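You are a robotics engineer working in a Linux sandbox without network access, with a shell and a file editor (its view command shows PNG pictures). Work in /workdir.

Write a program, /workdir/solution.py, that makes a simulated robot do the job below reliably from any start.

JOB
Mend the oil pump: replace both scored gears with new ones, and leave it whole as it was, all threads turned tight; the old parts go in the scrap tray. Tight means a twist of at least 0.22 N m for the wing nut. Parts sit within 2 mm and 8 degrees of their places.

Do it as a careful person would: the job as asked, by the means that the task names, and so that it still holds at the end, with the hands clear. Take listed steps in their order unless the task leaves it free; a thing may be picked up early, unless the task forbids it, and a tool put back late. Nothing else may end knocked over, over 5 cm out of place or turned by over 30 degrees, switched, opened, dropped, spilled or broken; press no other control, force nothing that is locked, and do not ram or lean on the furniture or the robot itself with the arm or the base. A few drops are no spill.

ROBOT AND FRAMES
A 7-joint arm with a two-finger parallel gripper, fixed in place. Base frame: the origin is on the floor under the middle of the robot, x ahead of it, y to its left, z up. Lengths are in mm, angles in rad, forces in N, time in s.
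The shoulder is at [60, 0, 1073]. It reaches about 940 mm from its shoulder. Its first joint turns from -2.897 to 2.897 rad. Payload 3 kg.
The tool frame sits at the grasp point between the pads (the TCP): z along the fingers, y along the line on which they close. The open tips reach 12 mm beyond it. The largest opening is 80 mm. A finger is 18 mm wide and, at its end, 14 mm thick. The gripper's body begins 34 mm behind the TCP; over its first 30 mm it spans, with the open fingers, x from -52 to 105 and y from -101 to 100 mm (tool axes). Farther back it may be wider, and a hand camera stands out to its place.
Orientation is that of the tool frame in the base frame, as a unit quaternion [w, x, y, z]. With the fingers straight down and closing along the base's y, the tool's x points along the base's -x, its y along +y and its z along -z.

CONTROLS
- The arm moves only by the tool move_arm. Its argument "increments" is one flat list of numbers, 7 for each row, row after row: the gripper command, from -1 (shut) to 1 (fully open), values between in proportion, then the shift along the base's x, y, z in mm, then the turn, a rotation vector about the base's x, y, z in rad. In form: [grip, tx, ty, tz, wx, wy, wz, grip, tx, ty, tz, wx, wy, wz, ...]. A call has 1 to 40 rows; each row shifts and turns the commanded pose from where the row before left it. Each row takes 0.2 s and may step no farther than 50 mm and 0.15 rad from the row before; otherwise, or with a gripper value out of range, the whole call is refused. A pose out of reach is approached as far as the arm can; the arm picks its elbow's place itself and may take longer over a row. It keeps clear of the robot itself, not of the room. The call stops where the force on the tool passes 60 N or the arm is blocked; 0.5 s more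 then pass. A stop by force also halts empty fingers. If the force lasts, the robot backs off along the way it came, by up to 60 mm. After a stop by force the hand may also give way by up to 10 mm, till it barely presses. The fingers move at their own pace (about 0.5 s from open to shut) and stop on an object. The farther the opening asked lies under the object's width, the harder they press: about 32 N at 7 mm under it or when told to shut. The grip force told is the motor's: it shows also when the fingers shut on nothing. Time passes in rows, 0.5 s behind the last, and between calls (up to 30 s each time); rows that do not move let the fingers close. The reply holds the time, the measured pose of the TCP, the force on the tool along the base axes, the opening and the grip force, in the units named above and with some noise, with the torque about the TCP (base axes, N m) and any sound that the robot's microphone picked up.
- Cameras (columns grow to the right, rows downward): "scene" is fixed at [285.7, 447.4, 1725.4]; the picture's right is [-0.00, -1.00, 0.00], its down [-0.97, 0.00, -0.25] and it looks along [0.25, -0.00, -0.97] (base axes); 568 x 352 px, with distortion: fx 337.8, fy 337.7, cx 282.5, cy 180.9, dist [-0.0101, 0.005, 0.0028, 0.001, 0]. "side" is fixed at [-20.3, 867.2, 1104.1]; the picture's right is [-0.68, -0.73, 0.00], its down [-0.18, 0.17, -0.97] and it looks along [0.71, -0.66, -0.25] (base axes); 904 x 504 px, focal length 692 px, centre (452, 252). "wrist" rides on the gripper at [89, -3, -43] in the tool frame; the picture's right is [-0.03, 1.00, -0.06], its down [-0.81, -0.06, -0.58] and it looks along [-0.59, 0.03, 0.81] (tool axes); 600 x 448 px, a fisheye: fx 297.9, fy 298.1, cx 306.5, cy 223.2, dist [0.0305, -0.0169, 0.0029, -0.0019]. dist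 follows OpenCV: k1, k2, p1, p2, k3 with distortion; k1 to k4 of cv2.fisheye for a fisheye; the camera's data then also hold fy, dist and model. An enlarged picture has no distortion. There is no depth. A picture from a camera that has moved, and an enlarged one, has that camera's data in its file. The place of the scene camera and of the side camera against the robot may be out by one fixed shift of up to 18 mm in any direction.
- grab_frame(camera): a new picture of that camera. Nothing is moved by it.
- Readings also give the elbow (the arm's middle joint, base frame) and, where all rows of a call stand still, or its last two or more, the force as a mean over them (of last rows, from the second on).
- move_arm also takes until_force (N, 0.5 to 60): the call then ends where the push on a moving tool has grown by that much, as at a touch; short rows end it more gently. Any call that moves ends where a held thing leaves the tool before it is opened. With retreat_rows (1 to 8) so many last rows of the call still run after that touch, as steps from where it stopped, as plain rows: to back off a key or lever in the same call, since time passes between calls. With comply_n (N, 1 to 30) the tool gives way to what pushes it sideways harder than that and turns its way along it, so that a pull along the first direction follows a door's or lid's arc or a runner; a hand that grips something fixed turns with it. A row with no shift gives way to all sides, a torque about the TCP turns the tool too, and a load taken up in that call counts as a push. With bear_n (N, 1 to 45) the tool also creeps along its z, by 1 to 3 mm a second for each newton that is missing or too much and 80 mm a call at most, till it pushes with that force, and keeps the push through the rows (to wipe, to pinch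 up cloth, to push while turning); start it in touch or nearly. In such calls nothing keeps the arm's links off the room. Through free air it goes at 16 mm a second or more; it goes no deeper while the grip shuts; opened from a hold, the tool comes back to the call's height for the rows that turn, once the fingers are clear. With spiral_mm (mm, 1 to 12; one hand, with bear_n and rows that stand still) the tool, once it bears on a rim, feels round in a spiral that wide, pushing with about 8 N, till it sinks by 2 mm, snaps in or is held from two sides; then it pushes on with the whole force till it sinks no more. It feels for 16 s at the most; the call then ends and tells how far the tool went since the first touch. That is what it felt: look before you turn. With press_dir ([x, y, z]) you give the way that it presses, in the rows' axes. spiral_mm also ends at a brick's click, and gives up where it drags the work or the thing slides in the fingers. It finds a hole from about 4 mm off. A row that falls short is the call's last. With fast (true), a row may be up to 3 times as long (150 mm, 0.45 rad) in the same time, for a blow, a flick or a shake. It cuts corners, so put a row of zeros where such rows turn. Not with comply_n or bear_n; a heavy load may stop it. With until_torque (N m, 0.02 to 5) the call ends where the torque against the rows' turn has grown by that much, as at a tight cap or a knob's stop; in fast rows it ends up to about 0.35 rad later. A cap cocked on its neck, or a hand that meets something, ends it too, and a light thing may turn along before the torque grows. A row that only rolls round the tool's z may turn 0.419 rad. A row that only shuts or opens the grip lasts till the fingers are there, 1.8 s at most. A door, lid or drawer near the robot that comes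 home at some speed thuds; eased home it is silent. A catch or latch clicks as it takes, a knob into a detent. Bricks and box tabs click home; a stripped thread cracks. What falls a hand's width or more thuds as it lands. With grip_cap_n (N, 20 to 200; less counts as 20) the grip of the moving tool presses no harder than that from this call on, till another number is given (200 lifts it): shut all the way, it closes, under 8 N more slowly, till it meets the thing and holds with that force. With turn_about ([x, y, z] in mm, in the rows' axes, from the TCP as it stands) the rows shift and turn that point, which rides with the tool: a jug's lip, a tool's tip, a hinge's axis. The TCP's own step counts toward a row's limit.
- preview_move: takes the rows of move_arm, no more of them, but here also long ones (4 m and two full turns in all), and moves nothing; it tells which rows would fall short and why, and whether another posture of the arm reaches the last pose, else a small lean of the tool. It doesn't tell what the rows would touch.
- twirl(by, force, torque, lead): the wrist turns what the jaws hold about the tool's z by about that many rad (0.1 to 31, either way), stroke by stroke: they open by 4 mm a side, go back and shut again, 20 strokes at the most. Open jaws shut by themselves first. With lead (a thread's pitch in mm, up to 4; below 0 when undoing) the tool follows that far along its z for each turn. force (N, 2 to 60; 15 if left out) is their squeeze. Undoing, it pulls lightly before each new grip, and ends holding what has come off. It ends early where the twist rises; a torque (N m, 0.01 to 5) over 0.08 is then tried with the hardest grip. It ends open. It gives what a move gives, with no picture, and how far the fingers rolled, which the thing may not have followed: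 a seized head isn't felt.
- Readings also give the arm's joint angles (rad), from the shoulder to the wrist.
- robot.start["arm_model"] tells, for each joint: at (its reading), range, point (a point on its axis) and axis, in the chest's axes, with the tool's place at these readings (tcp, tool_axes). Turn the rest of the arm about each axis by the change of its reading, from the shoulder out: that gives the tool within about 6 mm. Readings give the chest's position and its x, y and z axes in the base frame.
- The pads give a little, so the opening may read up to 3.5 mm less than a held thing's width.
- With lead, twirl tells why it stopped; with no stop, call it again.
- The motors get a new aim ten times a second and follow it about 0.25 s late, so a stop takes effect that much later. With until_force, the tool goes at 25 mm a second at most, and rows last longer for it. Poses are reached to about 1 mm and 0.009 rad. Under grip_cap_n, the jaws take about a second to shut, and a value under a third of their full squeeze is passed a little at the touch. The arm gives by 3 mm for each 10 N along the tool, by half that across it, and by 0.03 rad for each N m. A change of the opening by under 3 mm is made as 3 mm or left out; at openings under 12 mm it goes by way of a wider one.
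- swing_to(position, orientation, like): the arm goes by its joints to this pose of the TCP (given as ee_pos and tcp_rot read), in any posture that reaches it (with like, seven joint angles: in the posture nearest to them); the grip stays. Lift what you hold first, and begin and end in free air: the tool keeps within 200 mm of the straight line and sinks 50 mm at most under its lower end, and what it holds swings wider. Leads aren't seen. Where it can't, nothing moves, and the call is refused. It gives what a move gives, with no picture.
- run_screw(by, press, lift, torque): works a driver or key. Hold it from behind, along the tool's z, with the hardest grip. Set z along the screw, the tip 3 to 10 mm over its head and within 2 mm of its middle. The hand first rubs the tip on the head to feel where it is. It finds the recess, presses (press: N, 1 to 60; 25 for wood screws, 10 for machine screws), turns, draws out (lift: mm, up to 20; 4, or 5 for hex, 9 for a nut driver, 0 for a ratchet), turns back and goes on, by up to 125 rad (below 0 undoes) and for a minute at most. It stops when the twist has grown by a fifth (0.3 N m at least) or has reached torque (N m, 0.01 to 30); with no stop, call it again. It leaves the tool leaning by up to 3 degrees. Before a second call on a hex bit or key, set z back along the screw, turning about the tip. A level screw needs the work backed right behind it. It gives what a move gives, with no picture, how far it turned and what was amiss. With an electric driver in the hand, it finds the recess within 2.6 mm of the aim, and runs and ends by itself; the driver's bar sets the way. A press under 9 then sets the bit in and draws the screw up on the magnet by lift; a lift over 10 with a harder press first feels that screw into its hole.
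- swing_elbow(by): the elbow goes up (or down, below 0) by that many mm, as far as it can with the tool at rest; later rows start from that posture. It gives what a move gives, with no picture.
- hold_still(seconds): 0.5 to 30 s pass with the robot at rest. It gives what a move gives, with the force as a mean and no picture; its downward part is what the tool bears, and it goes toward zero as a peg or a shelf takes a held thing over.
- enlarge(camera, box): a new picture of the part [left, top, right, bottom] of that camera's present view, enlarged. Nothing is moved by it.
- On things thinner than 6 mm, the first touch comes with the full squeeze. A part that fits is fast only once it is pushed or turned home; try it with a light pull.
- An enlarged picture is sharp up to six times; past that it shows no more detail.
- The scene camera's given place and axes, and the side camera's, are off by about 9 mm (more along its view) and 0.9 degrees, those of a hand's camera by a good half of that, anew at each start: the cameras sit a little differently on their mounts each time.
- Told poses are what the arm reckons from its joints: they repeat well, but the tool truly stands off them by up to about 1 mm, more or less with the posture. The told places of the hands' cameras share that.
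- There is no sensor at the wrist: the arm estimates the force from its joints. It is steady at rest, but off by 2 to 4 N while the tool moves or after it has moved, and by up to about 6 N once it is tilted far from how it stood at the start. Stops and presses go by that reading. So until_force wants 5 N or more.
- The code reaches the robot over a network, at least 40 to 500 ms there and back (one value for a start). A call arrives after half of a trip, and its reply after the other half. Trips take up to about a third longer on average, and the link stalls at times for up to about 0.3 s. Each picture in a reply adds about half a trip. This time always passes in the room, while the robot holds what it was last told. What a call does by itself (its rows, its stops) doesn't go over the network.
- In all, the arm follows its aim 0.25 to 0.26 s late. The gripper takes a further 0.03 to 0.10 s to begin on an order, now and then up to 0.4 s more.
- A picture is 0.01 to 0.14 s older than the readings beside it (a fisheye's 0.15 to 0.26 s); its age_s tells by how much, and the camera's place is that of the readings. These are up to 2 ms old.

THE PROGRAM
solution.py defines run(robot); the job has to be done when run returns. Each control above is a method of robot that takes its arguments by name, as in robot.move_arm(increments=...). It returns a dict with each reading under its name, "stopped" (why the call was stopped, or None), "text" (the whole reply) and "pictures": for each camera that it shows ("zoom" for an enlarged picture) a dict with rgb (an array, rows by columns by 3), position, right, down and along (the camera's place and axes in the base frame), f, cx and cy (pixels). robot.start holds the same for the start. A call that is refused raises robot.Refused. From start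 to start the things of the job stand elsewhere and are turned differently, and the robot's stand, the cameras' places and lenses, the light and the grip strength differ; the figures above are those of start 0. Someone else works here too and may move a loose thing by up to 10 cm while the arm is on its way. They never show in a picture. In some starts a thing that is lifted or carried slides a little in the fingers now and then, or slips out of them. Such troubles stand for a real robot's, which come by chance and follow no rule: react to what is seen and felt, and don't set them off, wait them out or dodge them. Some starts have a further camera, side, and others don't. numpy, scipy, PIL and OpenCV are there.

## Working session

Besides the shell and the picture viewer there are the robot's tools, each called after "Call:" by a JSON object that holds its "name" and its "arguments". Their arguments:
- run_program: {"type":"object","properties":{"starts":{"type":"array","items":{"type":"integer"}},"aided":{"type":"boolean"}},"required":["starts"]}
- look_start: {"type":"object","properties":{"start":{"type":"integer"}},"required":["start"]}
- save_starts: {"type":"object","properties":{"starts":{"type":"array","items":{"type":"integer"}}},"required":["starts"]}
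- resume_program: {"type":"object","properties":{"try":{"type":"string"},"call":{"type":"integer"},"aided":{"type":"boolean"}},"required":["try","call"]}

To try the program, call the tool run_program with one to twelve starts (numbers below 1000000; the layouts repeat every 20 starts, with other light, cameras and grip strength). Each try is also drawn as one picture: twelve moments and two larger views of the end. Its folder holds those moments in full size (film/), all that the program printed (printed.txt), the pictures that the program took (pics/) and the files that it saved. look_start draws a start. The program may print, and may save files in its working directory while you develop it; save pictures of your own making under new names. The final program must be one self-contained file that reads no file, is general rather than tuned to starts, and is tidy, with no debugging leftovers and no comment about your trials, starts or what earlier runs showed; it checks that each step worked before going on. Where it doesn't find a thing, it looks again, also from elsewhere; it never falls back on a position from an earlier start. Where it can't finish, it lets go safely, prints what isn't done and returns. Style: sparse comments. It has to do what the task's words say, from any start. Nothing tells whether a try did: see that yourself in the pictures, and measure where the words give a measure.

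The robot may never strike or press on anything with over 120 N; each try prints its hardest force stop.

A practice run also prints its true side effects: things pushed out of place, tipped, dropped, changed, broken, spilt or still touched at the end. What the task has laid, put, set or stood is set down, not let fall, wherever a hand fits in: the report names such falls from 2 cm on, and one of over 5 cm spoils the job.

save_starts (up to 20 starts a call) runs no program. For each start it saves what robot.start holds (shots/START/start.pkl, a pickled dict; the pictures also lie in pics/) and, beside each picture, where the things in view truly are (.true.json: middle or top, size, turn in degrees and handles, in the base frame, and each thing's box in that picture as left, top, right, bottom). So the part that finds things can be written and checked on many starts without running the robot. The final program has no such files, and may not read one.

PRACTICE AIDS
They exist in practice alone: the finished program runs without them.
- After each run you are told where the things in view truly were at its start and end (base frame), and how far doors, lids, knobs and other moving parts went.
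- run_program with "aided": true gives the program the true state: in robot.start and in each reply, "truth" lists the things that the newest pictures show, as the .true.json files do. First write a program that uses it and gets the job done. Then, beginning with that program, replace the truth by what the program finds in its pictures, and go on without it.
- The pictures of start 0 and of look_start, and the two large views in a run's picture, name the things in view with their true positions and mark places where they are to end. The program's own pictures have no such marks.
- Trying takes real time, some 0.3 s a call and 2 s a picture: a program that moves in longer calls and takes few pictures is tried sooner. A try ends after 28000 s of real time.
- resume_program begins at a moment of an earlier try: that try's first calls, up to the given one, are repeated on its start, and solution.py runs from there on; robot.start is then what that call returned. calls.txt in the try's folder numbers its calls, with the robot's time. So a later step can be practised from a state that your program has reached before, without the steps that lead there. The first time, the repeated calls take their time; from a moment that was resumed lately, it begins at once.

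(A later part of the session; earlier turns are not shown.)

View /workdir/v/scenes0.png

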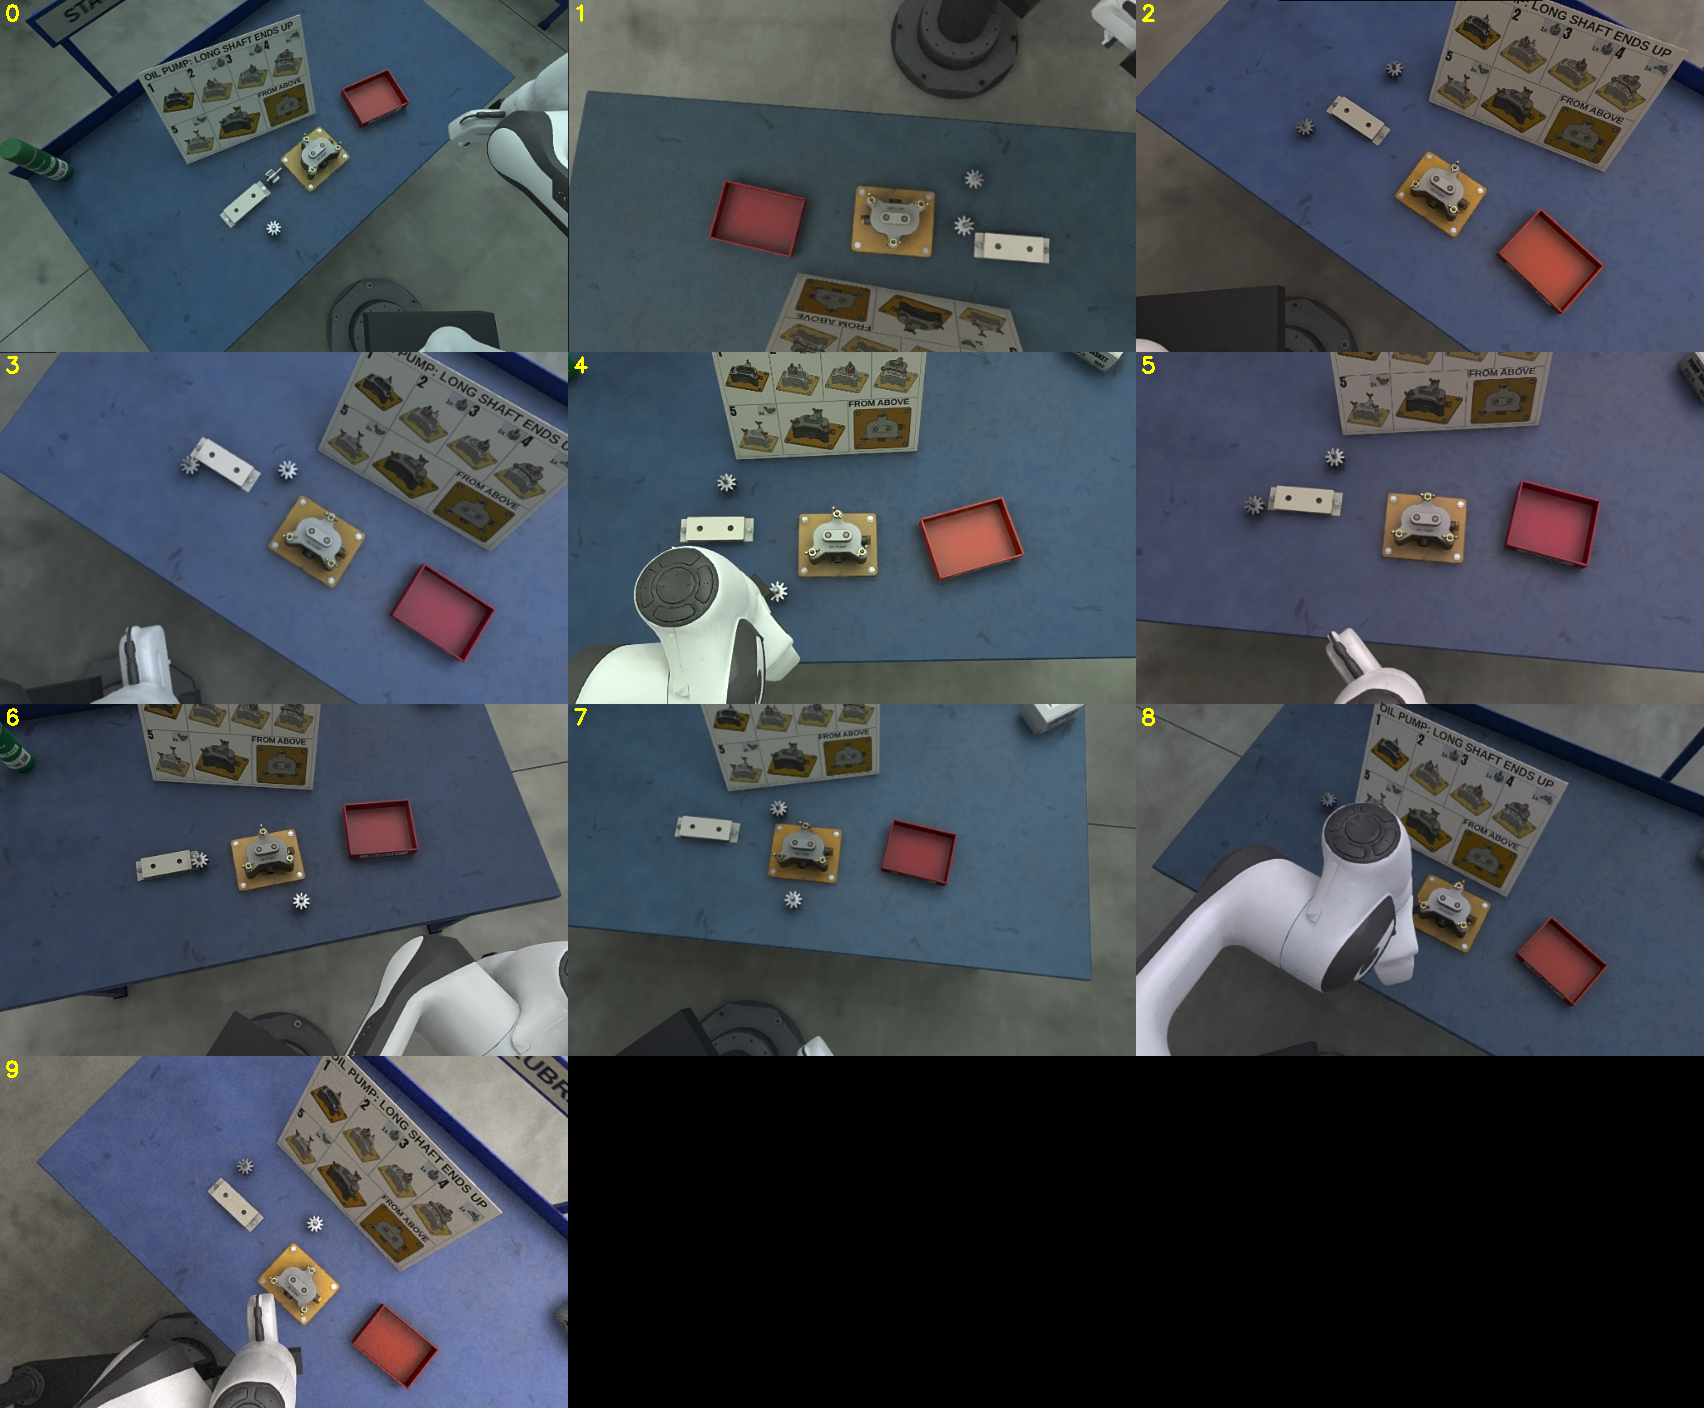

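View /workdir/v/scenes1.png

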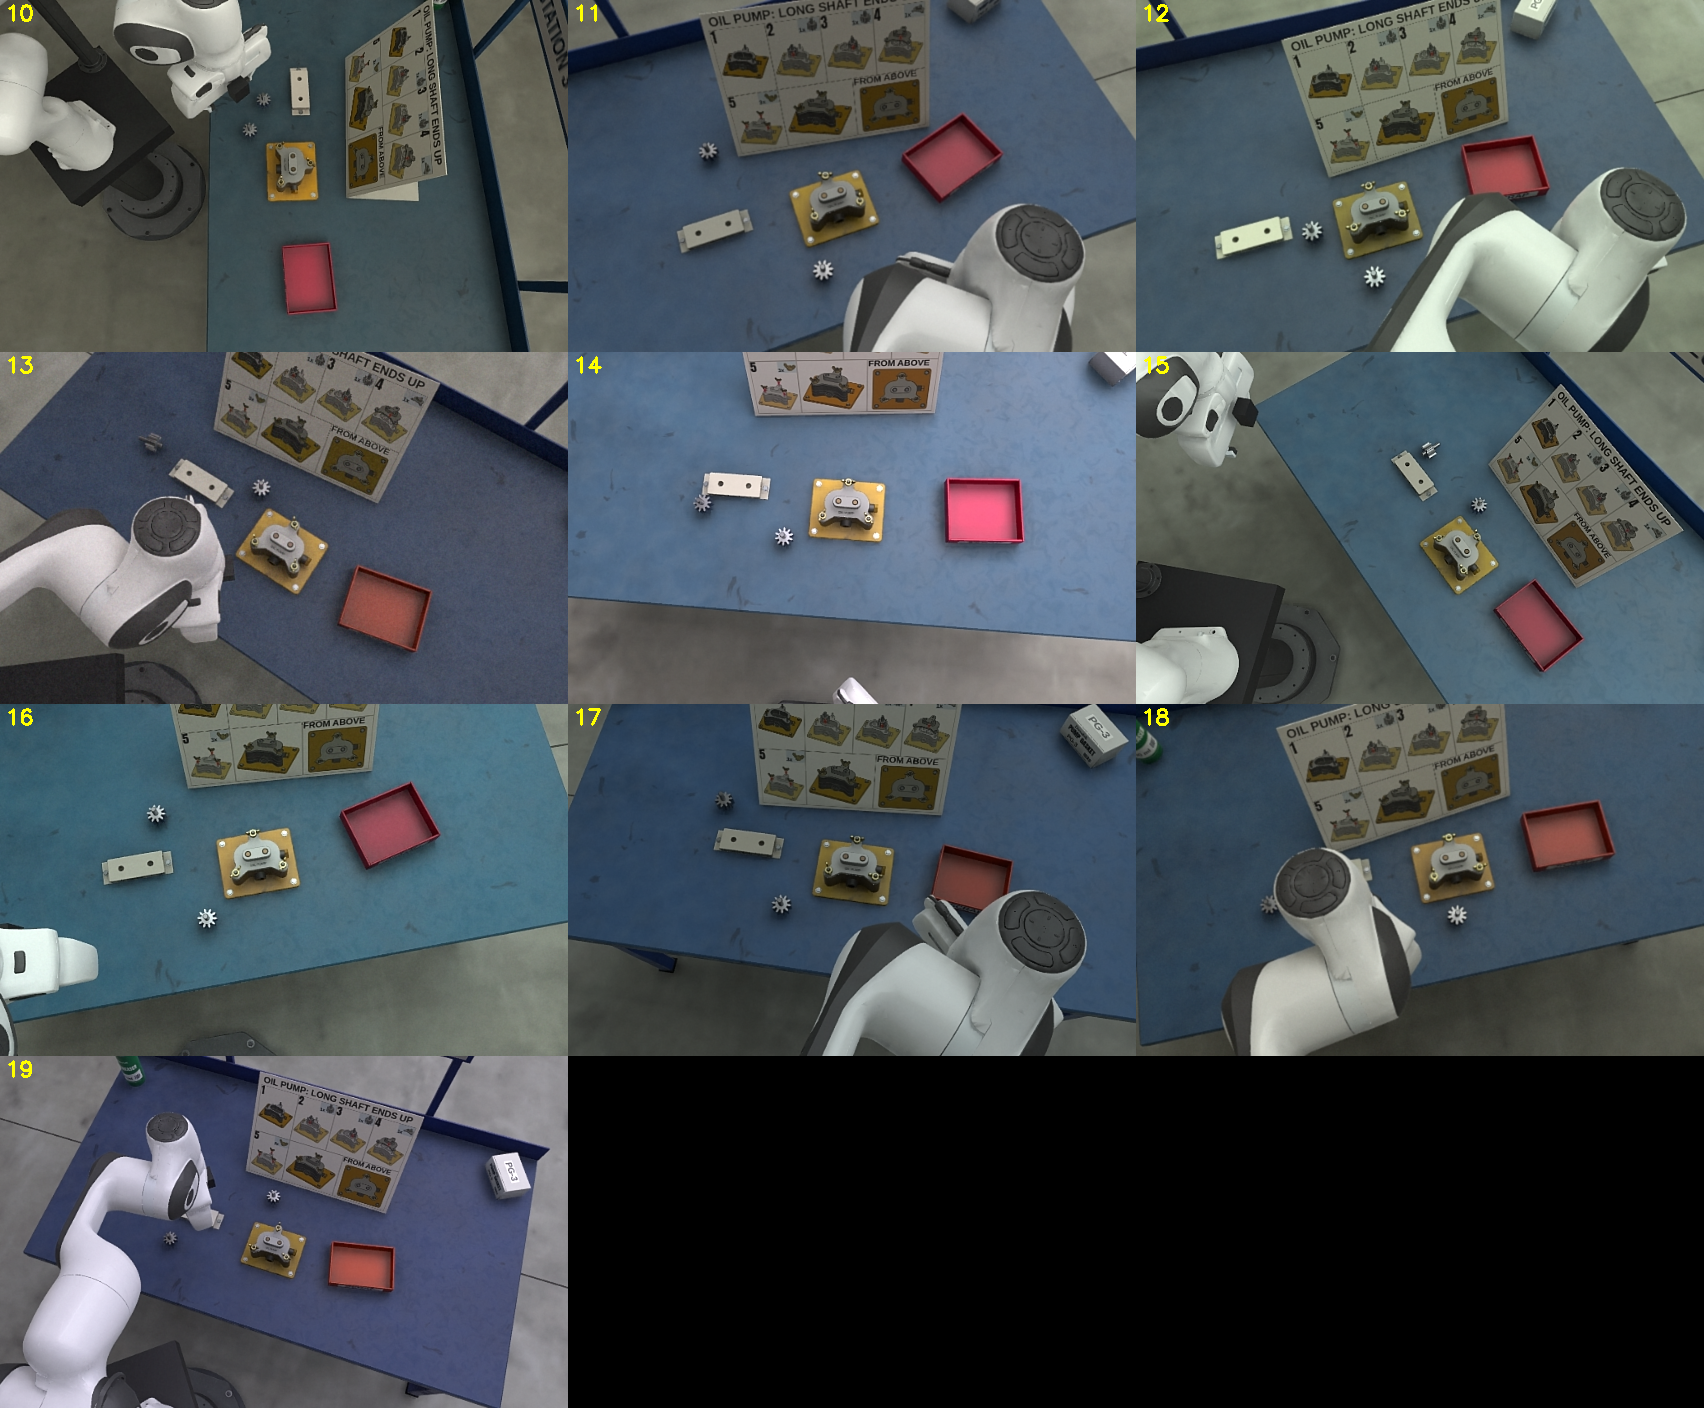

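```bash
cd /workdir; python3 -c "
import json,glob
for s in range(20):
    seen=[]
    for c in ['scene','side','wrist']:
        for t in json.load(open(f'shots/{s}/pics/000_{c}.true.json'))['things']:
            t.pop('box',None)
            if t not in seen: seen.append(t)
    print(s)
    for t in seen: print('   ',*t.values())
"
```

```text
0
    new gear [400.0, 470.0, 771.0] [42.0, 40.0, 62.0] 60.0 0 [740.0, 801.0]
    new gear [560.0, 467.0, 760.0] [42.0, 40.0, 62.0] -137.0 90 [731.0, 789.0]
    pump cover [619.0, 347.0, 816.0] [123.0, 103.0, 25.0] -49.0 0 [803.0, 828.0]
    wing nut [557.0, 358.0, 821.0] [32.0, 15.0, 20.0] -49.0 0 [810.0, 831.0]
    wing nut [622.0, 283.0, 821.0] [32.0, 15.0, 20.0] 151.0 0 [811.0, 831.0]
    wing nut [649.0, 373.0, 822.0] [32.0, 15.0, 20.0] 23.0 0 [812.0, 832.0]
    scored gear [602.0, 356.0, 798.0] [42.0, 40.0, 62.0] -49.0 0 [768.0, 829.0]
    scored gear [626.0, 328.0, 798.0] [42.0, 40.0, 62.0] -31.0 0 [768.0, 829.0]
    scrap tray [810.0, 146.0, 744.0] [156.0, 121.0] -65.0
    scrap tray [810.0, 146.0, 758.0] [168.0, 134.0, 36.0] -65.0 0 [740.0, 775.0]
1
    new gear [640.0, 443.0, 771.0] [41.0, 40.0, 61.0] 7.0 0 [740.0, 801.0]
    new gear [554.0, 393.0, 771.0] [41.0, 40.0, 61.0] 90.0 0 [740.0, 801.0]
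    pump cover [737.0, 338.0, 815.0] [121.0, 102.0, 24.0] -50.0 0 [803.0, 827.0]
    wing nut [675.0, 351.0, 820.0] [31.0, 15.0, 20.0] -50.0 0 [810.0, 830.0]
    wing nut [738.0, 275.0, 821.0] [31.0, 15.0, 20.0] 69.0 0 [811.0, 831.0]
    wing nut [767.0, 363.0, 820.0] [31.0, 15.0, 20.0] -50.0 0 [810.0, 830.0]
    scored gear [720.0, 347.0, 798.0] [41.0, 40.0, 61.0] -50.0 0 [768.0, 828.0]
    scored gear [743.0, 320.0, 798.0] [41.0, 40.0, 61.0] -32.0 0 [768.0, 828.0]
    scrap tray [925.0, 131.0, 744.0] [160.0, 112.0] -59.0
2
    new gear [231.0, 548.0, 768.0] [39.0, 38.0, 57.0] -177.0 0 [739.0, 796.0]
    new gear [435.0, 675.0, 768.0] [39.0, 38.0, 57.0] 180.0 0 [739.0, 796.0]
    pump cover [518.0, 386.0, 810.0] [115.0, 96.0, 23.0] -40.0 0 [798.0, 821.0]
    wing nut [459.0, 387.0, 815.0] [30.0, 14.0, 19.0] -143.0 0 [805.0, 824.0]
    wing nut [531.0, 328.0, 814.0] [30.0, 14.0, 19.0] -40.0 0 [805.0, 824.0]
    wing nut [542.0, 415.0, 815.0] [30.0, 14.0, 19.0] -123.0 0 [806.0, 825.0]
    scored gear [501.0, 392.0, 794.0] [39.0, 38.0, 57.0] -40.0 0 [765.0, 822.0]
    scored gear [527.0, 370.0, 794.0] [39.0, 38.0, 57.0] -22.0 0 [765.0, 822.0]
    scrap tray [721.0, 220.0, 743.0] [157.0, 120.0] -49.0
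3
    new gear [433.0, 607.0, 776.0] [40.0, 38.0, 58.0] 62.0 0 [747.0, 805.0]
    new gear [629.0, 562.0, 776.0] [40.0, 38.0, 58.0] -4.0 0 [747.0, 805.0]
    pump cover [667.0, 415.0, 819.0] [116.0, 97.0, 23.0] -42.0 0 [807.0, 831.0]
    wing nut [607.0, 419.0, 825.0] [30.0, 14.0, 19.0] -16.0 0 [815.0, 834.0]
    wing nut [677.0, 356.0, 823.0] [30.0, 14.0, 19.0] -42.0 0 [814.0, 833.0]
    wing nut [693.0, 443.0, 824.0] [30.0, 14.0, 19.0] -42.0 0 [814.0, 833.0]
    scored gear [650.0, 422.0, 803.0] [40.0, 38.0, 58.0] -42.0 0 [774.0, 832.0]
    scored gear [675.0, 399.0, 803.0] [40.0, 38.0, 58.0] -24.0 0 [774.0, 832.0]
    scrap tray [881.0, 225.0, 752.0] [153.0, 112.0] -44.0
4
    new gear [494.0, 639.0, 777.0] [40.0, 38.0, 58.0] 158.0 0 [748.0, 806.0]
    new gear [417.0, 400.0, 777.0] [40.0, 38.0, 58.0] 155.0 0 [748.0, 806.0]
    pump cover [574.0, 394.0, 820.0] [117.0, 98.0, 24.0] -44.0 0 [808.0, 832.0]
    wing nut [514.0, 399.0, 826.0] [30.0, 15.0, 19.0] -29.0 0 [816.0, 835.0]
    wing nut [582.0, 334.0, 825.0] [30.0, 15.0, 19.0] -176.0 0 [816.0, 835.0]
    wing nut [600.0, 421.0, 826.0] [30.0, 15.0, 19.0] 82.0 0 [816.0, 836.0]
    scored gear [557.0, 401.0, 804.0] [40.0, 38.0, 58.0] -44.0 0 [774.0, 833.0]
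    scored gear [582.0, 377.0, 804.0] [40.0, 38.0, 58.0] -26.0 0 [774.0, 833.0]
    scrap tray [770.0, 206.0, 752.0] [166.0, 116.0] -29.0
5
    new gear [570.0, 699.0, 765.0] [40.0, 39.0, 59.0] -76.0 0 [736.0, 795.0]
    new gear [383.0, 717.0, 765.0] [40.0, 39.0, 59.0] 12.0 0 [736.0, 795.0]
    pump cover [631.0, 479.0, 809.0] [118.0, 99.0, 24.0] -43.0 0 [797.0, 821.0]
    wing nut [570.0, 484.0, 813.0] [30.0, 15.0, 19.0] -43.0 0 [803.0, 823.0]
    wing nut [639.0, 419.0, 813.0] [30.0, 15.0, 19.0] -43.0 0 [803.0, 823.0]
    wing nut [657.0, 507.0, 813.0] [30.0, 15.0, 19.0] -43.0 0 [803.0, 823.0]
    scored gear [613.0, 486.0, 792.0] [40.0, 39.0, 59.0] -43.0 0 [763.0, 822.0]
    scored gear [639.0, 463.0, 792.0] [40.0, 39.0, 59.0] -25.0 0 [763.0, 822.0]
    scrap tray [826.0, 321.0, 740.0] [149.0, 125.0] -54.0
6
    new gear [459.0, 216.0, 770.0] [42.0, 40.0, 61.0] 66.0 0 [740.0, 801.0]
    new gear [415.0, 483.0, 770.0] [42.0, 40.0, 61.0] 88.0 0 [740.0, 801.0]
    pump cover [517.0, 352.0, 815.0] [122.0, 103.0, 25.0] -47.0 0 [803.0, 828.0]
    wing nut [455.0, 361.0, 821.0] [32.0, 15.0, 20.0] 141.0 0 [810.0, 831.0]
    wing nut [522.0, 289.0, 821.0] [32.0, 15.0, 20.0] 42.0 0 [811.0, 832.0]
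    wing nut [546.0, 380.0, 822.0] [32.0, 15.0, 20.0] -130.0 0 [812.0, 832.0]
    scored gear [500.0, 361.0, 798.0] [42.0, 40.0, 61.0] -47.0 0 [767.0, 829.0]
    scored gear [525.0, 335.0, 798.0] [42.0, 40.0, 61.0] -29.0 0 [767.0, 829.0]
    scrap tray [731.0, 147.0, 744.0] [158.0, 127.0] -53.0
7
    new gear [508.0, 272.0, 764.0] [42.0, 40.0, 61.0] -67.0 0 [733.0, 794.0]
    new gear [606.0, 482.0, 764.0] [42.0, 40.0, 61.0] -134.0 0 [733.0, 794.0]
    pump cover [602.0, 363.0, 809.0] [122.0, 102.0, 25.0] -41.0 0 [796.0, 821.0]
    wing nut [539.0, 366.0, 813.0] [31.0, 15.0, 20.0] -41.0 0 [803.0, 823.0]
    wing nut [613.0, 301.0, 815.0] [31.0, 15.0, 20.0] 166.0 0 [805.0, 825.0]
    wing nut [628.0, 392.0, 814.0] [31.0, 15.0, 20.0] 122.0 0 [804.0, 824.0]
    scored gear [584.0, 369.0, 791.0] [42.0, 40.0, 61.0] -41.0 0 [761.0, 822.0]
    scored gear [611.0, 346.0, 791.0] [42.0, 40.0, 61.0] -23.0 0 [761.0, 822.0]
    scrap tray [823.0, 196.0, 737.0] [148.0, 116.0] -49.0
8
    new gear [310.0, 771.0, 766.0] [41.0, 40.0, 60.0] -110.0 0 [736.0, 796.0]
    new gear [392.0, 413.0, 766.0] [41.0, 40.0, 60.0] 56.0 0 [736.0, 796.0]
    pump cover [527.0, 418.0, 810.0] [120.0, 101.0, 24.0] -43.0 0 [798.0, 822.0]
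    wing nut [465.0, 423.0, 815.0] [31.0, 15.0, 20.0] -43.0 0 [805.0, 825.0]
    wing nut [536.0, 356.0, 817.0] [31.0, 15.0, 20.0] -11.0 0 [807.0, 827.0]
    wing nut [554.0, 447.0, 816.0] [31.0, 15.0, 20.0] 17.0 0 [806.0, 826.0]
    scored gear [510.0, 425.0, 793.0] [41.0, 40.0, 60.0] -43.0 0 [763.0, 823.0]
    scored gear [536.0, 401.0, 793.0] [41.0, 40.0, 60.0] -25.0 0 [763.0, 823.0]
    scrap tray [733.0, 239.0, 739.0] [147.0, 109.0] -60.0
9
    new gear [411.0, 650.0, 762.0] [40.0, 38.0, 59.0] 175.0 0 [733.0, 791.0]
    new gear [568.0, 492.0, 762.0] [40.0, 38.0, 59.0] 22.0 0 [733.0, 791.0]
    pump cover [519.0, 356.0, 805.0] [117.0, 98.0, 24.0] -49.0 0 [793.0, 817.0]
    wing nut [459.0, 367.0, 809.0] [30.0, 15.0, 19.0] -49.0 0 [800.0, 819.0]
    wing nut [521.0, 296.0, 812.0] [30.0, 15.0, 19.0] 56.0 0 [802.0, 822.0]
    wing nut [547.0, 381.0, 809.0] [30.0, 15.0, 19.0] -49.0 0 [800.0, 819.0]
    scored gear [502.0, 365.0, 788.0] [40.0, 38.0, 59.0] -49.0 0 [759.0, 818.0]
    scored gear [525.0, 339.0, 788.0] [40.0, 38.0, 59.0] -31.0 0 [759.0, 818.0]
    scrap tray [729.0, 183.0, 737.0] [155.0, 110.0] -45.0
    scrap tray [729.0, 183.0, 751.0] [167.0, 121.0, 37.0] -45.0 0 [733.0, 769.0]
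10
    new gear [294.0, 466.0, 762.0] [42.0, 40.0, 62.0] -37.0 0 [731.0, 793.0]
    new gear [339.0, 374.0, 762.0] [42.0, 40.0, 62.0] 142.0 0 [731.0, 793.0]
    pump cover [507.0, 390.0, 807.0] [123.0, 103.0, 25.0] -40.0 0 [795.0, 820.0]
    wing nut [443.0, 392.0, 814.0] [32.0, 15.0, 20.0] 83.0 0 [804.0, 824.0]
    wing nut [519.0, 328.0, 813.0] [32.0, 15.0, 20.0] -46.0 0 [803.0, 823.0]
    wing nut [533.0, 421.0, 814.0] [32.0, 15.0, 20.0] -179.0 0 [804.0, 824.0]
    scored gear [489.0, 397.0, 790.0] [42.0, 40.0, 62.0] -40.0 0 [759.0, 821.0]
    scored gear [516.0, 373.0, 790.0] [42.0, 40.0, 62.0] -22.0 0 [759.0, 821.0]
    scrap tray [745.0, 220.0, 735.0] [157.0, 113.0] -38.0
11
    new gear [521.0, 225.0, 778.0] [40.0, 39.0, 59.0] -171.0 0 [749.0, 808.0]
    new gear [690.0, 555.0, 778.0] [40.0, 39.0, 59.0] 21.0 0 [749.0, 808.0]
    pump cover [667.0, 259.0, 821.0] [117.0, 98.0, 24.0] -52.0 0 [810.0, 833.0]
    wing nut [608.0, 272.0, 827.0] [30.0, 15.0, 19.0] -143.0 0 [817.0, 836.0]
    wing nut [667.0, 198.0, 827.0] [30.0, 15.0, 19.0] -157.0 0 [817.0, 836.0]
    wing nut [697.0, 282.0, 828.0] [30.0, 15.0, 19.0] 108.0 0 [818.0, 837.0]
    scored gear [651.0, 268.0, 805.0] [40.0, 39.0, 59.0] -52.0 0 [775.0, 834.0]
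    scored gear [673.0, 241.0, 805.0] [40.0, 39.0, 59.0] -34.0 0 [775.0, 834.0]
    scrap tray [856.0, 47.0, 753.0] [165.0, 120.0] -34.0
12
    new gear [486.0, -154.0, 763.0] [40.0, 39.0, 59.0] -174.0 0 [734.0, 793.0]
    new gear [606.0, -52.0, 763.0] [40.0, 39.0, 59.0] -116.0 0 [734.0, 793.0]
    pump cover [616.0, -182.0, 807.0] [118.0, 99.0, 24.0] -87.0 0 [795.0, 818.0]
    wing nut [576.0, -136.0, 811.0] [30.0, 15.0, 19.0] -87.0 0 [801.0, 821.0]
    wing nut [581.0, -231.0, 813.0] [30.0, 15.0, 19.0] 86.0 0 [803.0, 823.0]
    wing nut [654.0, -180.0, 811.0] [30.0, 15.0, 19.0] -87.0 0 [801.0, 821.0]
    scored gear [609.0, -165.0, 790.0] [40.0, 39.0, 59.0] -87.0 0 [761.0, 819.0]
    scored gear [611.0, -199.0, 790.0] [40.0, 39.0, 59.0] -69.0 0 [761.0, 819.0]
    scrap tray [650.0, -468.0, 738.0] [148.0, 118.0] -95.0
    scrap tray [650.0, -468.0, 752.0] [159.0, 130.0, 37.0] -95.0 0 [734.0, 771.0]
13
    new gear [256.0, 696.0, 755.0] [41.0, 40.0, 61.0] 62.0 90 [726.0, 783.0]
    new gear [506.0, 543.0, 765.0] [41.0, 40.0, 61.0] 70.0 0 [735.0, 795.0]
    pump cover [541.0, 403.0, 810.0] [121.0, 101.0, 24.0] -40.0 0 [797.0, 822.0]
    wing nut [478.0, 404.0, 816.0] [31.0, 15.0, 20.0] 95.0 0 [806.0, 826.0]
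    wing nut [553.0, 341.0, 815.0] [31.0, 15.0, 20.0] -107.0 0 [805.0, 825.0]
    wing nut [566.0, 433.0, 815.0] [31.0, 15.0, 20.0] -90.0 0 [805.0, 825.0]
    scored gear [523.0, 409.0, 792.0] [41.0, 40.0, 61.0] -40.0 0 [762.0, 823.0]
    scored gear [550.0, 386.0, 792.0] [41.0, 40.0, 61.0] -22.0 0 [762.0, 823.0]
    scrap tray [739.0, 241.0, 739.0] [156.0, 122.0] -26.0
14
    new gear [507.0, 478.0, 772.0] [39.0, 38.0, 58.0] -65.0 0 [743.0, 800.0]
    new gear [431.0, 653.0, 772.0] [39.0, 38.0, 58.0] -5.0 0 [743.0, 800.0]
    pump cover [651.0, 435.0, 814.0] [115.0, 97.0, 23.0] -48.0 0 [802.0, 825.0]
    wing nut [592.0, 445.0, 820.0] [30.0, 14.0, 19.0] -160.0 0 [811.0, 830.0]
    wing nut [654.0, 375.0, 820.0] [30.0, 14.0, 19.0] -98.0 0 [811.0, 830.0]
    wing nut [679.0, 460.0, 818.0] [30.0, 14.0, 19.0] -48.0 0 [809.0, 828.0]
    scored gear [635.0, 443.0, 798.0] [39.0, 38.0, 58.0] -48.0 0 [769.0, 826.0]
    scored gear [657.0, 418.0, 798.0] [39.0, 38.0, 58.0] -30.0 0 [769.0, 826.0]
    scrap tray [854.0, 223.0, 747.0] [148.0, 124.0] -45.0
15
    new gear [480.0, 650.0, 769.0] [41.0, 39.0, 60.0] 136.0 90 [750.0, 789.0]
    new gear [632.0, 505.0, 780.0] [41.0, 39.0, 60.0] -55.0 0 [750.0, 810.0]
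    pump cover [606.0, 376.0, 824.0] [120.0, 101.0, 24.0] -45.0 0 [812.0, 836.0]
    wing nut [544.0, 383.0, 830.0] [31.0, 15.0, 20.0] 21.0 0 [820.0, 840.0]
    wing nut [613.0, 315.0, 828.0] [31.0, 15.0, 20.0] -45.0 0 [818.0, 838.0]
    wing nut [633.0, 404.0, 830.0] [31.0, 15.0, 20.0] 114.0 0 [820.0, 840.0]
    scrap tray [809.0, 231.0, 754.0] [162.0, 113.0] -44.0
16
    new gear [733.0, 1.0, 775.0] [39.0, 38.0, 57.0] -99.0 0 [747.0, 804.0]
    new gear [499.0, -84.0, 775.0] [39.0, 38.0, 57.0] -134.0 0 [747.0, 804.0]
    pump cover [613.0, -197.0, 818.0] [115.0, 96.0, 23.0] -87.0 0 [806.0, 829.0]
    wing nut [573.0, -152.0, 824.0] [30.0, 14.0, 19.0] 131.0 0 [814.0, 833.0]
    wing nut [578.0, -245.0, 823.0] [30.0, 14.0, 19.0] -29.0 0 [814.0, 833.0]
    wing nut [650.0, -195.0, 822.0] [30.0, 14.0, 19.0] -87.0 0 [813.0, 832.0]
    scored gear [605.0, -180.0, 801.0] [39.0, 38.0, 57.0] -87.0 0 [773.0, 830.0]
    scored gear [607.0, -214.0, 801.0] [39.0, 38.0, 57.0] -69.0 0 [773.0, 830.0]
    scrap tray [650.0, -482.0, 751.0] [155.0, 119.0] -73.0
17
    new gear [360.0, 527.0, 772.0] [42.0, 40.0, 61.0] -79.0 0 [742.0, 803.0]
    new gear [380.0, 821.0, 772.0] [42.0, 40.0, 61.0] 10.0 0 [742.0, 803.0]
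    pump cover [541.0, 517.0, 817.0] [122.0, 102.0, 25.0] -42.0 0 [805.0, 830.0]
    wing nut [478.0, 520.0, 824.0] [32.0, 15.0, 20.0] -106.0 0 [814.0, 834.0]
    wing nut [551.0, 454.0, 822.0] [32.0, 15.0, 20.0] -42.0 0 [812.0, 832.0]
    wing nut [567.0, 546.0, 822.0] [32.0, 15.0, 20.0] -42.0 0 [812.0, 832.0]
    scored gear [523.0, 523.0, 800.0] [42.0, 40.0, 61.0] -42.0 0 [769.0, 831.0]
    scored gear [550.0, 499.0, 800.0] [42.0, 40.0, 61.0] -24.0 0 [769.0, 831.0]
    scrap tray [736.0, 345.0, 746.0] [146.0, 118.0] -49.0
18
    new gear [520.0, 292.0, 767.0] [40.0, 38.0, 58.0] 65.0 0 [738.0, 796.0]
    new gear [334.0, 639.0, 767.0] [40.0, 38.0, 58.0] 126.0 0 [738.0, 796.0]
    pump cover [615.0, 362.0, 810.0] [117.0, 98.0, 24.0] -46.0 0 [798.0, 822.0]
    wing nut [555.0, 370.0, 817.0] [30.0, 14.0, 19.0] -141.0 0 [807.0, 826.0]
    wing nut [620.0, 302.0, 814.0] [30.0, 14.0, 19.0] -46.0 0 [805.0, 824.0]
    wing nut [642.0, 388.0, 814.0] [30.0, 14.0, 19.0] -46.0 0 [805.0, 824.0]
    scored gear [598.0, 370.0, 794.0] [40.0, 38.0, 58.0] -46.0 0 [764.0, 823.0]
    scored gear [622.0, 345.0, 794.0] [40.0, 38.0, 58.0] -28.0 0 [764.0, 823.0]
    scrap tray [800.0, 179.0, 742.0] [162.0, 116.0] -48.0
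19
    new gear [236.0, 493.0, 765.0] [40.0, 38.0, 59.0] -143.0 0 [736.0, 795.0]
    new gear [562.0, 512.0, 765.0] [40.0, 38.0, 59.0] 10.0 0 [736.0, 795.0]
    pump cover [510.0, 368.0, 808.0] [117.0, 98.0, 24.0] -39.0 0 [796.0, 820.0]
    wing nut [450.0, 368.0, 813.0] [30.0, 15.0, 19.0] -39.0 0 [803.0, 822.0]
    wing nut [524.0, 309.0, 813.0] [30.0, 15.0, 19.0] 125.0 0 [804.0, 823.0]
    wing nut [534.0, 398.0, 814.0] [30.0, 15.0, 19.0] 52.0 0 [804.0, 824.0]
    scrap tray [721.0, 224.0, 740.0] [166.0, 112.0] -27.0
```

```bash
cd /workdir; mkdir -p dev; cat > dev/base0.py <<'EOF'
import numpy as np, pickle, time
from scipy.spatial.transform import Rotation as Rot

def rotz(a): return Rot.from_rotvec([0,0,a]).as_matrix()
DOWN=np.diag([-1.,1,-1])
def down(yaw,pitch=0.): return rotz(yaw)@DOWN@Rot.from_rotvec([0,pitch,0]).as_matrix()
class A:
    def __init__(s,robot):
        s.r=robot; s.take(robot.start); s.p=s.pos.copy(); s.R=s.rot.copy(); s.g=s.last['width']; s.n=0
    def take(s,r):
        s.last=r
        if 'ee_pos' in r:
            s.pos=np.array(r['ee_pos'],float); q=r['tcp_rot']; s.rot=Rot.from_quat([*q[1:],q[0]]).as_matrix()
        return r
    def go(s,p=None,R=None,g=None,step=40,turn=0.14,still=0,**kw):
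        p=s.p if p is None else np.array(p,float); R=s.R if R is None else R
        if g is not None: s.g=g
        d=p-s.p; w=Rot.from_matrix(R@s.R.T).as_rotvec()
        n=max(1,int(np.ceil(max(np.linalg.norm(d)/step,np.linalg.norm(w)/turn))))
        rows=[[s.g/40-1,*(d/n),*(w/n)]]*n+[[s.g/40-1,0,0,0,0,0,0]]*still
        for i in range(0,len(rows),40):
            r=s.take(s.r.move_arm(increments=[float(x) for row in rows[i:i+40] for x in row],**kw))
            if r['stopped']: break
        s.p,s.R=p,R
        if r['stopped']:
            print('STOP',r['stopped']); s.p,s.R=s.pos.copy(),s.rot.copy()
        return r
    def pix(s,P):
        c=s.last['pictures'].get('wrist') if 'pictures' in s.last else None
        if c is None: c=s.r.grab_frame(camera='wrist')['pictures']['wrist']
        s.cam=c
        v=np.array([c['right'],c['down'],c['along']])@(np.array(P)-c['position'])
        r=np.hypot(v[0],v[1]); t=np.arctan2(r,v[2]); k=c['dist']
        td=t*(1+k[0]*t**2+k[1]*t**4+k[2]*t**6+k[3]*t**8)
        return np.array([c['cx']+c['f']*td*v[0]/r,c['cy']+c['fy']*td*v[1]/r]),np.linalg.norm(v)
    def zoom(s,P,rad,name=''):
        u,d=s.pix(P); h=max(rad/d*s.cam['f'],30)
        box=[int(max(0,u[0]-h*1.33)),int(max(0,u[1]-h)),int(min(600,u[0]+h*1.33)),int(min(448,u[1]+h))]
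        r=s.r.enlarge(camera='wrist',box=box)
        z=r['pictures']['zoom']
        pickle.dump(dict(z=z,pos=s.pos,rot=s.rot,cam={k:v for k,v in s.cam.items() if k!='rgb'},box=box,truth=r.get('truth')),open(f'z{s.n:03d}_{name}.pkl','wb')); s.n+=1
        return r
    def view(s,P,dist,yaw,pitch):
        R=down(yaw,pitch)
        p=np.array(P)-R@(np.array([89,-3,-43])+dist*np.array([-.59,0.03,.81]))
        return s.go(p,R,still=2)
EOF
cat dev/base0.py > solution.py; cat >> solution.py <<'EOF'
def run(robot):
    a=A(robot)
    T=robot.start['truth']; print(T)
    get=lambda n:[np.array(t['centre']) for t in T if t['name']==n and 'centre' in t]
    C=np.mean(get('scored gear'),0); C[2]=815
    yaw=np.radians(41)
    r=a.view(C,220,yaw,0.63); print(r['text']); print(r.keys(), r['pictures'].keys())
    r=a.zoom(C,80,'top'); print(r['text']); print(r.keys(),{k:(v if k!='rgb' else v.shape) for k,v in r['pictures']['zoom'].items()})
    for n in get('wing nut'): a.zoom(n,20,'nut')
    a.view(C,230,yaw,0); a.zoom(C,80,'obl')
    for n in get('wing nut'): a.zoom(n,20,'nut')
    a.view(C,230,yaw+1.57,0); a.zoom(C,80,'obl')
    for n in get('wing nut'): a.zoom(n,20,'nut')
    for g in get('new gear'):
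        a.view(g,260,yaw,0.63); a.zoom(g,35,'gear')
        a.view(g,280,yaw,0); a.zoom(g,35,'gear')
    a.view([480,545,760],260,yaw,0.63); a.zoom([480,545,760],80,'block')
    a.view([480,545,760],280,yaw,0); a.zoom([480,545,760],80,'block')
    a.go([450,200,1050],down(0))
    for b in ([0,130,380,470],[340,270,500,400],[320,360,400,420],[415,395,505,480],[60,150,300,290],[20,250,340,440]):
        r=robot.enlarge(camera='side',box=b)
    print(r['text'])
    r=robot.grab_frame(camera='scene'); print(r['text'],r.keys())
    r=robot.hold_still(seconds=0.5); print(r['text'],r.keys())
    r=robot.preview_move(increments=[1,500,0,-200,0,0,0]); print(r)
EOF
```

```text
(no output)
```

Call:
{"name": "run_program", "arguments": {"starts": [0], "aided": true}}

```text
start 0: the program ran to its end; ended at 36 s after 55 calls; force stops 0; side effects: none; picture: runs/003_start0/film.png
truly, at the start (base frame, mm): new gear middle [400.0, 470.0, 771.0], turned 60.0 degrees; new gear middle [560.0, 467.0, 760.0], turned -137.0 degrees; pump cover middle [619.0, 347.0, 816.0], turned -49.0 degrees; wing nut middle [557.0, 358.0, 821.0], turned -49.0 degrees; wing nut middle [622.0, 283.0, 821.0], turned 151.0 degrees; wing nut middle [649.0, 373.0, 822.0], turned 23.0 degrees; scored gear middle [602.0, 356.0, 798.0], turned -49.0 degrees; scored gear middle [626.0, 328.0, 798.0], turned -31.0 degrees; scrap tray top [810.0, 146.0, 744.0], turned -65.0 degrees; scrap tray middle [810.0, 146.0, 758.0], turned -65.0 degrees
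truly, at the end (base frame, mm): new gear middle [400.0, 470.0, 771.0], turned 60.0 degrees; new gear middle [560.0, 467.0, 760.0], turned -137.0 degrees; pump cover middle [619.0, 347.0, 816.0], turned -49.0 degrees; wing nut middle [557.0, 358.0, 821.0], turned -49.0 degrees; wing nut middle [622.0, 283.0, 821.0], turned 151.0 degrees; wing nut middle [649.0, 373.0, 822.0], turned 23.0 degrees; scrap tray top [810.0, 146.0, 744.0], turned -65.0 degrees
rray([ 600.6,  306.1, 1043.3]), 'right': array([-0.5575,  0.83  ,  0.0184]), 'down': array([0.8297, 0.5563, 0.0466]), 'along': array([ 0.0283,  0.0413, -0.9987]), 'f': 566.4, 'cx': 243.0, 'cy': 238.3, 'age_s': 0.246, 'rgb': (600, 600, 3)}
2.65 times; it has an f, cx and cy of its own
taken dict_keys(['stopped', 'text', 'taken', 'truth', 'pictures'])
time: 35.5
ee_pos: [420.2, 163.9, 1062.1]
tcp_rot: [0.053, 0.027, 0.998, 0.01]
contact_force: [-0.7, 1.1, 0.6]
mean force: [-0.75, 1.04, 0.53]
wrist_torque: [-0.26, -0.06, 0.02]
width: 80.0
gripper_force: 0.1
joint angles: [0.426, -0.515, 0.01, 2.634, -0.03, 0.92, 0.508]
elbow: [-17.1, -34.1, 1389.1]
chest position: [-0.0, 0.0, 1073.0]
chest axes: [[1.0, 0.0, 0.0], [0.0, 1.0, 0.0], [0.0, 0.0, 1.0]] dict_keys(['stopped', 'text', 'time', 'ee_pos', 'tcp_rot', 'contact_force', 'mean force', 'wrist_torque', 'width', 'gripper_force', 'joint angles', 'elbow', 'chest position', 'chest axes', 'truth', 'pictures'])
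{'stopped': None, 'text': 'would fall short: row 1 (row 1: the arm is stretched; short by 52.0 mm and 0.0 rad; no clear posture reaches the last pose from here)', 'would fall short': 'row 1 (row 1: the arm is stretched; short by 52.0 mm and 0.0 rad; no clear posture reaches the last pose from here)', 'truth': [{'name': 'new gear', 'centre': [400.0, 470.0, 771.0], 'size': [42.0, 40.0, 62.0], 'yaw': 60.0, 'tilt': 0, 'foot_top_z': [740.0, 801.0]}, {'name': 'new gear', 'centre': [560.0, 467.0, 760.0], 'size': [42.0, 40.0, 62.0], 'yaw': -137.0, 'tilt': 90, 'foot_top_z': [731.0, 789.0]}, {'name': 'pump cover', 'centre': [619.0, 347.0, 816.0], 'size': [123.0, 103.0, 25.0], 'yaw': -49.0, 'tilt': 0, 'foot_top_z': [803.0, 828.0]}, {'name': 'wing nut', 'centre': [557.0, 358.0, 821.0], 'size': [32.0, 15.0, 20.0], 'yaw': -49.0, 'tilt': 0, 'foot_top_z': [810.0, 831.0]}, {'name': 'wing nut', 'centre': [622.0, 283.0, 821.0], 'size': [32.0, 15.0, 20.0], 'yaw': 151.0, 'tilt': 0, 'foot_top_z': [811.0, 831.0]}, {'name': 'wing nut', 'centre': [649.0, 373.0, 822.0], 'size': [32.0, 15.0, 20.0], 'yaw': 23.0, 'tilt': 0, 'foot_top_z': [812.0, 832.0]}, {'name': 'scored gear', 'centre': [602.0, 356.0, 798.0], 'size': [42.0, 40.0, 62.0], 'yaw': -49.0, 'tilt': 0, 'foot_top_z': [768.0, 829.0]}, {'name': 'scored gear', 'centre': [626.0, 328.0, 798.0], 'size': [42.0, 40.0, 62.0], 'yaw': -31.0, 'tilt': 0, 'foot_top_z': [768.0, 829.0]}, {'name': 'scrap tray', 'top': [810.0, 146.0, 744.0], 'size': [156.0, 121.0], 'yaw': -65.0}], 'pictures': {}}
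```

```bash
cd /workdir; ls runs/003_start0 runs/003_start0/pics | tr '\n' ' '; cut -c1-400 runs/003_start0/printed.txt | head -40; head -12 runs/003_start0/calls.txt | cut -c1-200
```

```text
runs/003_start0: calls.txt film film.png pics printed.txt solution.py z000_top.pkl z001_nut.pkl z002_nut.pkl z003_nut.pkl z004_obl.pkl z005_nut.pkl z006_nut.pkl z007_nut.pkl z008_obl.pkl z009_nut.pkl z010_nut.pkl z011_nut.pkl z012_gear.pkl z013_gear.pkl z014_gear.pkl z015_gear.pkl z016_block.pkl z017_block.pkl  runs/003_start0/pics: 000_scene.json 000_scene.png 000_side.json 000_side.png 000_wrist.json 000_wrist.png 002_wrist.json 002_wrist.png 003_zoom.json 003_zoom.png 004_wrist.json 004_wrist.png 005_zoom.json 005_zoom.png 006_wrist.json 006_wrist.png 007_zoom.json 007_zoom.png 008_wrist.json 008_wrist.png 009_zoom.json 009_zoom.png 012_wrist.json 012_wrist.png 013_zoom.json 013_zoom.png 014_wrist.json 014_wrist.png 015_zoom.json 015_zoom.png 016_wrist.json 016_wrist.png 017_zoom.json 017_zoom.png 018_wrist.json 018_wrist.png 019_zoom.json 019_zoom.png 021_wrist.json 021_wrist.png 022_zoom.json 022_zoom.png 024_wrist.json 024_wrist.png 025_zoom.json 025_zoom.png 026_wrist.json 026_wrist.png 027_zoom.json 027_zoom.png 028_wrist.json 028_wrist.png 029_zoom.json 029_zoom.png 031_wrist.json 031_wrist.png 032_zoom.json 032_zoom.png 035_wrist.json 035_wrist.png 036_zoom.json 036_zoom.png 038_wrist.json 038_wrist.png 039_zoom.json 039_zoom.png 042_wrist.json 042_wrist.png 043_zoom.json 043_zoom.png 045_wrist.json 045_wrist.png 046_zoom.json 046_zoom.png 049_wrist.json 049_wrist.png 050_zoom.json 050_zoom.png 052_zoom.json 052_zoom.png 053_zoom.json 053_zoom.png 054_zoom.json 054_zoom.png 055_zoom.json 055_zoom.png 056_zoom.json 056_zoom.png 057_zoom.json 057_zoom.png 058_scene.json 058_scene.png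 [{'name': 'new gear', 'centre': [400.0, 470.0, 771.0], 'size': [42.0, 40.0, 62.0], 'yaw': 60.0, 'tilt': 0, 'foot_top_z': [740.0, 801.0]}, {'name': 'new gear', 'centre': [560.0, 467.0, 760.0], 'size': [42.0, 40.0, 62.0], 'yaw': -137.0, 'tilt': 90, 'foot_top_z': [731.0, 789.0]}, {'name': 'pump cover', 'centre': [619.0, 347.0, 816.0], 'size': [123.0, 103.0, 25.0], 'yaw': -49.0, 'tilt': 0, 'foot_top_z
time: 3.2
ee_pos: [640.4, 339.7, 958.3]
tcp_rot: [-0.268, -0.307, 0.908, -0.1]
contact_force: [0.6, 0.9, -0.8]
wrist_torque: [-0.09, 0.14, -0.07]
width: 80.0
gripper_force: 0.0
joint angles: [0.503, 1.127, 0.164, 0.546, -0.208, 2.051, -0.075]
elbow: [333.9, 165.9, 1135.0]
out of reach, approached as far as the arm can: row 10 (row 10: the arm is stretched; short by 34.0 mm and 0.087 rad)
joints allow a turn about the tool's z of: [2.269, -3.665]
chest position: [-0.1, -0.1, 1073.0]
chest axes: [[1.0, 0.0001, 0.0001], [-0.0001, 1.0, 0.0001], [-0.0001, -0.0001, 1.0]]
dict_keys(['stopped', 'text', 'time', 'ee_pos', 'tcp_rot', 'contact_force', 'wrist_torque', 'width', 'gripper_force', 'joint angles', 'elbow', 'out of reach, approached as far as the arm can', "joints allow a turn about the tool's z of", 'chest position', 'chest axes', 'truth', 'pictures']) dict_keys([])
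1.90 times; it has an f, cx and cy of its own
dict_keys(['stopped', 'text', '1.90 times; it has an f, cx and cy of its own', 'truth', 'pictures']) {'position': array([ 600.6,  306.1, 1043.3]), 'right': array([-0.5575,  0.83  ,  0.0184]), 'down': array([0.8297, 0.5563, 0.0466]), 'along': array([ 0.0283,  0.0413, -0.9987]), 'f': 566.4, 'cx': 243.0, 'cy': 238.3, 'age_s': 0.246, 'rgb': (600, 600, 3)}
2.65 times; it has an f, cx and cy of its own
taken dict_keys(['stopped', 'text', 'taken', 'truth', 'pictures'])
time: 35.5
ee_pos: [420.2, 163.9, 1062.1]
tcp_rot: [0.053, 0.027, 0.998, 0.01]
contact_force: [-0.7, 1.1, 0.6]
mean force: [-0.75, 1.04, 0.53]
wrist_torque: [-0.26, -0.06, 0.02]
width: 80.0
gripper_force: 0.1
joint angles: [0.426, -0.515, 0.01, 2.634, -0.03, 0.92, 0.508]
elbow: [-17.1, -34.1, 1389.1]
chest position: [-0.0, 0.0, 1073.0]
chest axes: [[1.0, 0.0, 0.0], [0.0, 1.0, 0.0], [0.0, 0.0, 1.0]] dict_keys(['stopped', 'text', 'time', 'ee_pos', 'tcp_rot', 'contact_force', 'mean force', 'wrist_torque', 'width', 'gripper_force', 'joint angles', 'elbow', 'chest position', 'chest axes', 'truth', 'pictures'])
{'stopped': None, 'text': 'would fall short: row 1 (row 1: the arm is stretched; short by 52.0 mm and 0.0 rad; no clear posture reaches the last pose from here)', 'would fall short': 'row 1 (row 1: the arm is stretched; short by 52.0 mm and 0.0 rad; no clear posture reaches the last pose from here)', 'truth': [{'name': 'new gear', 'centre': [400.0, 470.0, 771.0], 'size': [42.0, 40.0, 62.0], 'yaw':
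1 3.2 s move_arm
2 3.3 s grab_frame
3 3.4 s enlarge
4 3.6 s grab_frame
5 3.8 s enlarge
6 3.9 s grab_frame
7 4.1 s enlarge
8 4.2 s grab_frame
9 4.4 s enlarge
10 7.0 s move_arm
11 7.1 s grab_frame
12 7.2 s enlarge
```

```bash
cd /workdir; cat > dev/m.py <<'EOF'
import sys,cv2,numpy as np
# montage: m.py out cols size files...
out,cols,size=sys.argv[1],int(sys.argv[2]),int(sys.argv[3])
ims=[]
for f in sys.argv[4:]:
    im=cv2.imread(f); k=size/max(im.shape[:2]); im=cv2.resize(im,None,fx=k,fy=k,interpolation=cv2.INTER_AREA if k<1 else cv2.INTER_CUBIC)
    cv2.putText(im,f.split('/')[-1][:-4],(3,14),0,0.45,(0,255,255),1); ims.append(im)
H=max(i.shape[0] for i in ims); W=max(i.shape[1] for i in ims)
ims=[cv2.copyMakeBorder(i,0,H-i.shape[0],0,W-i.shape[1],0) for i in ims]
while len(ims)%cols: ims.append(np.zeros_like(ims[0]))
cv2.imwrite(out,np.vstack([np.hstack(ims[i:i+cols]) for i in range(0,len(ims),cols)]))
EOF
cd runs/003_start0/pics; python3 /workdir/dev/m.py /workdir/v/a.png 3 520 003_zoom.png 013_zoom.png 022_zoom.png 005_zoom.png 015_zoom.png 027_zoom.png; python3 /workdir/dev/m.py /workdir/v/b.png 3 520 052_zoom.png 053_zoom.png 054_zoom.png 055_zoom.png 056_zoom.png 057_zoom.png
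```

```text
(no output)
```

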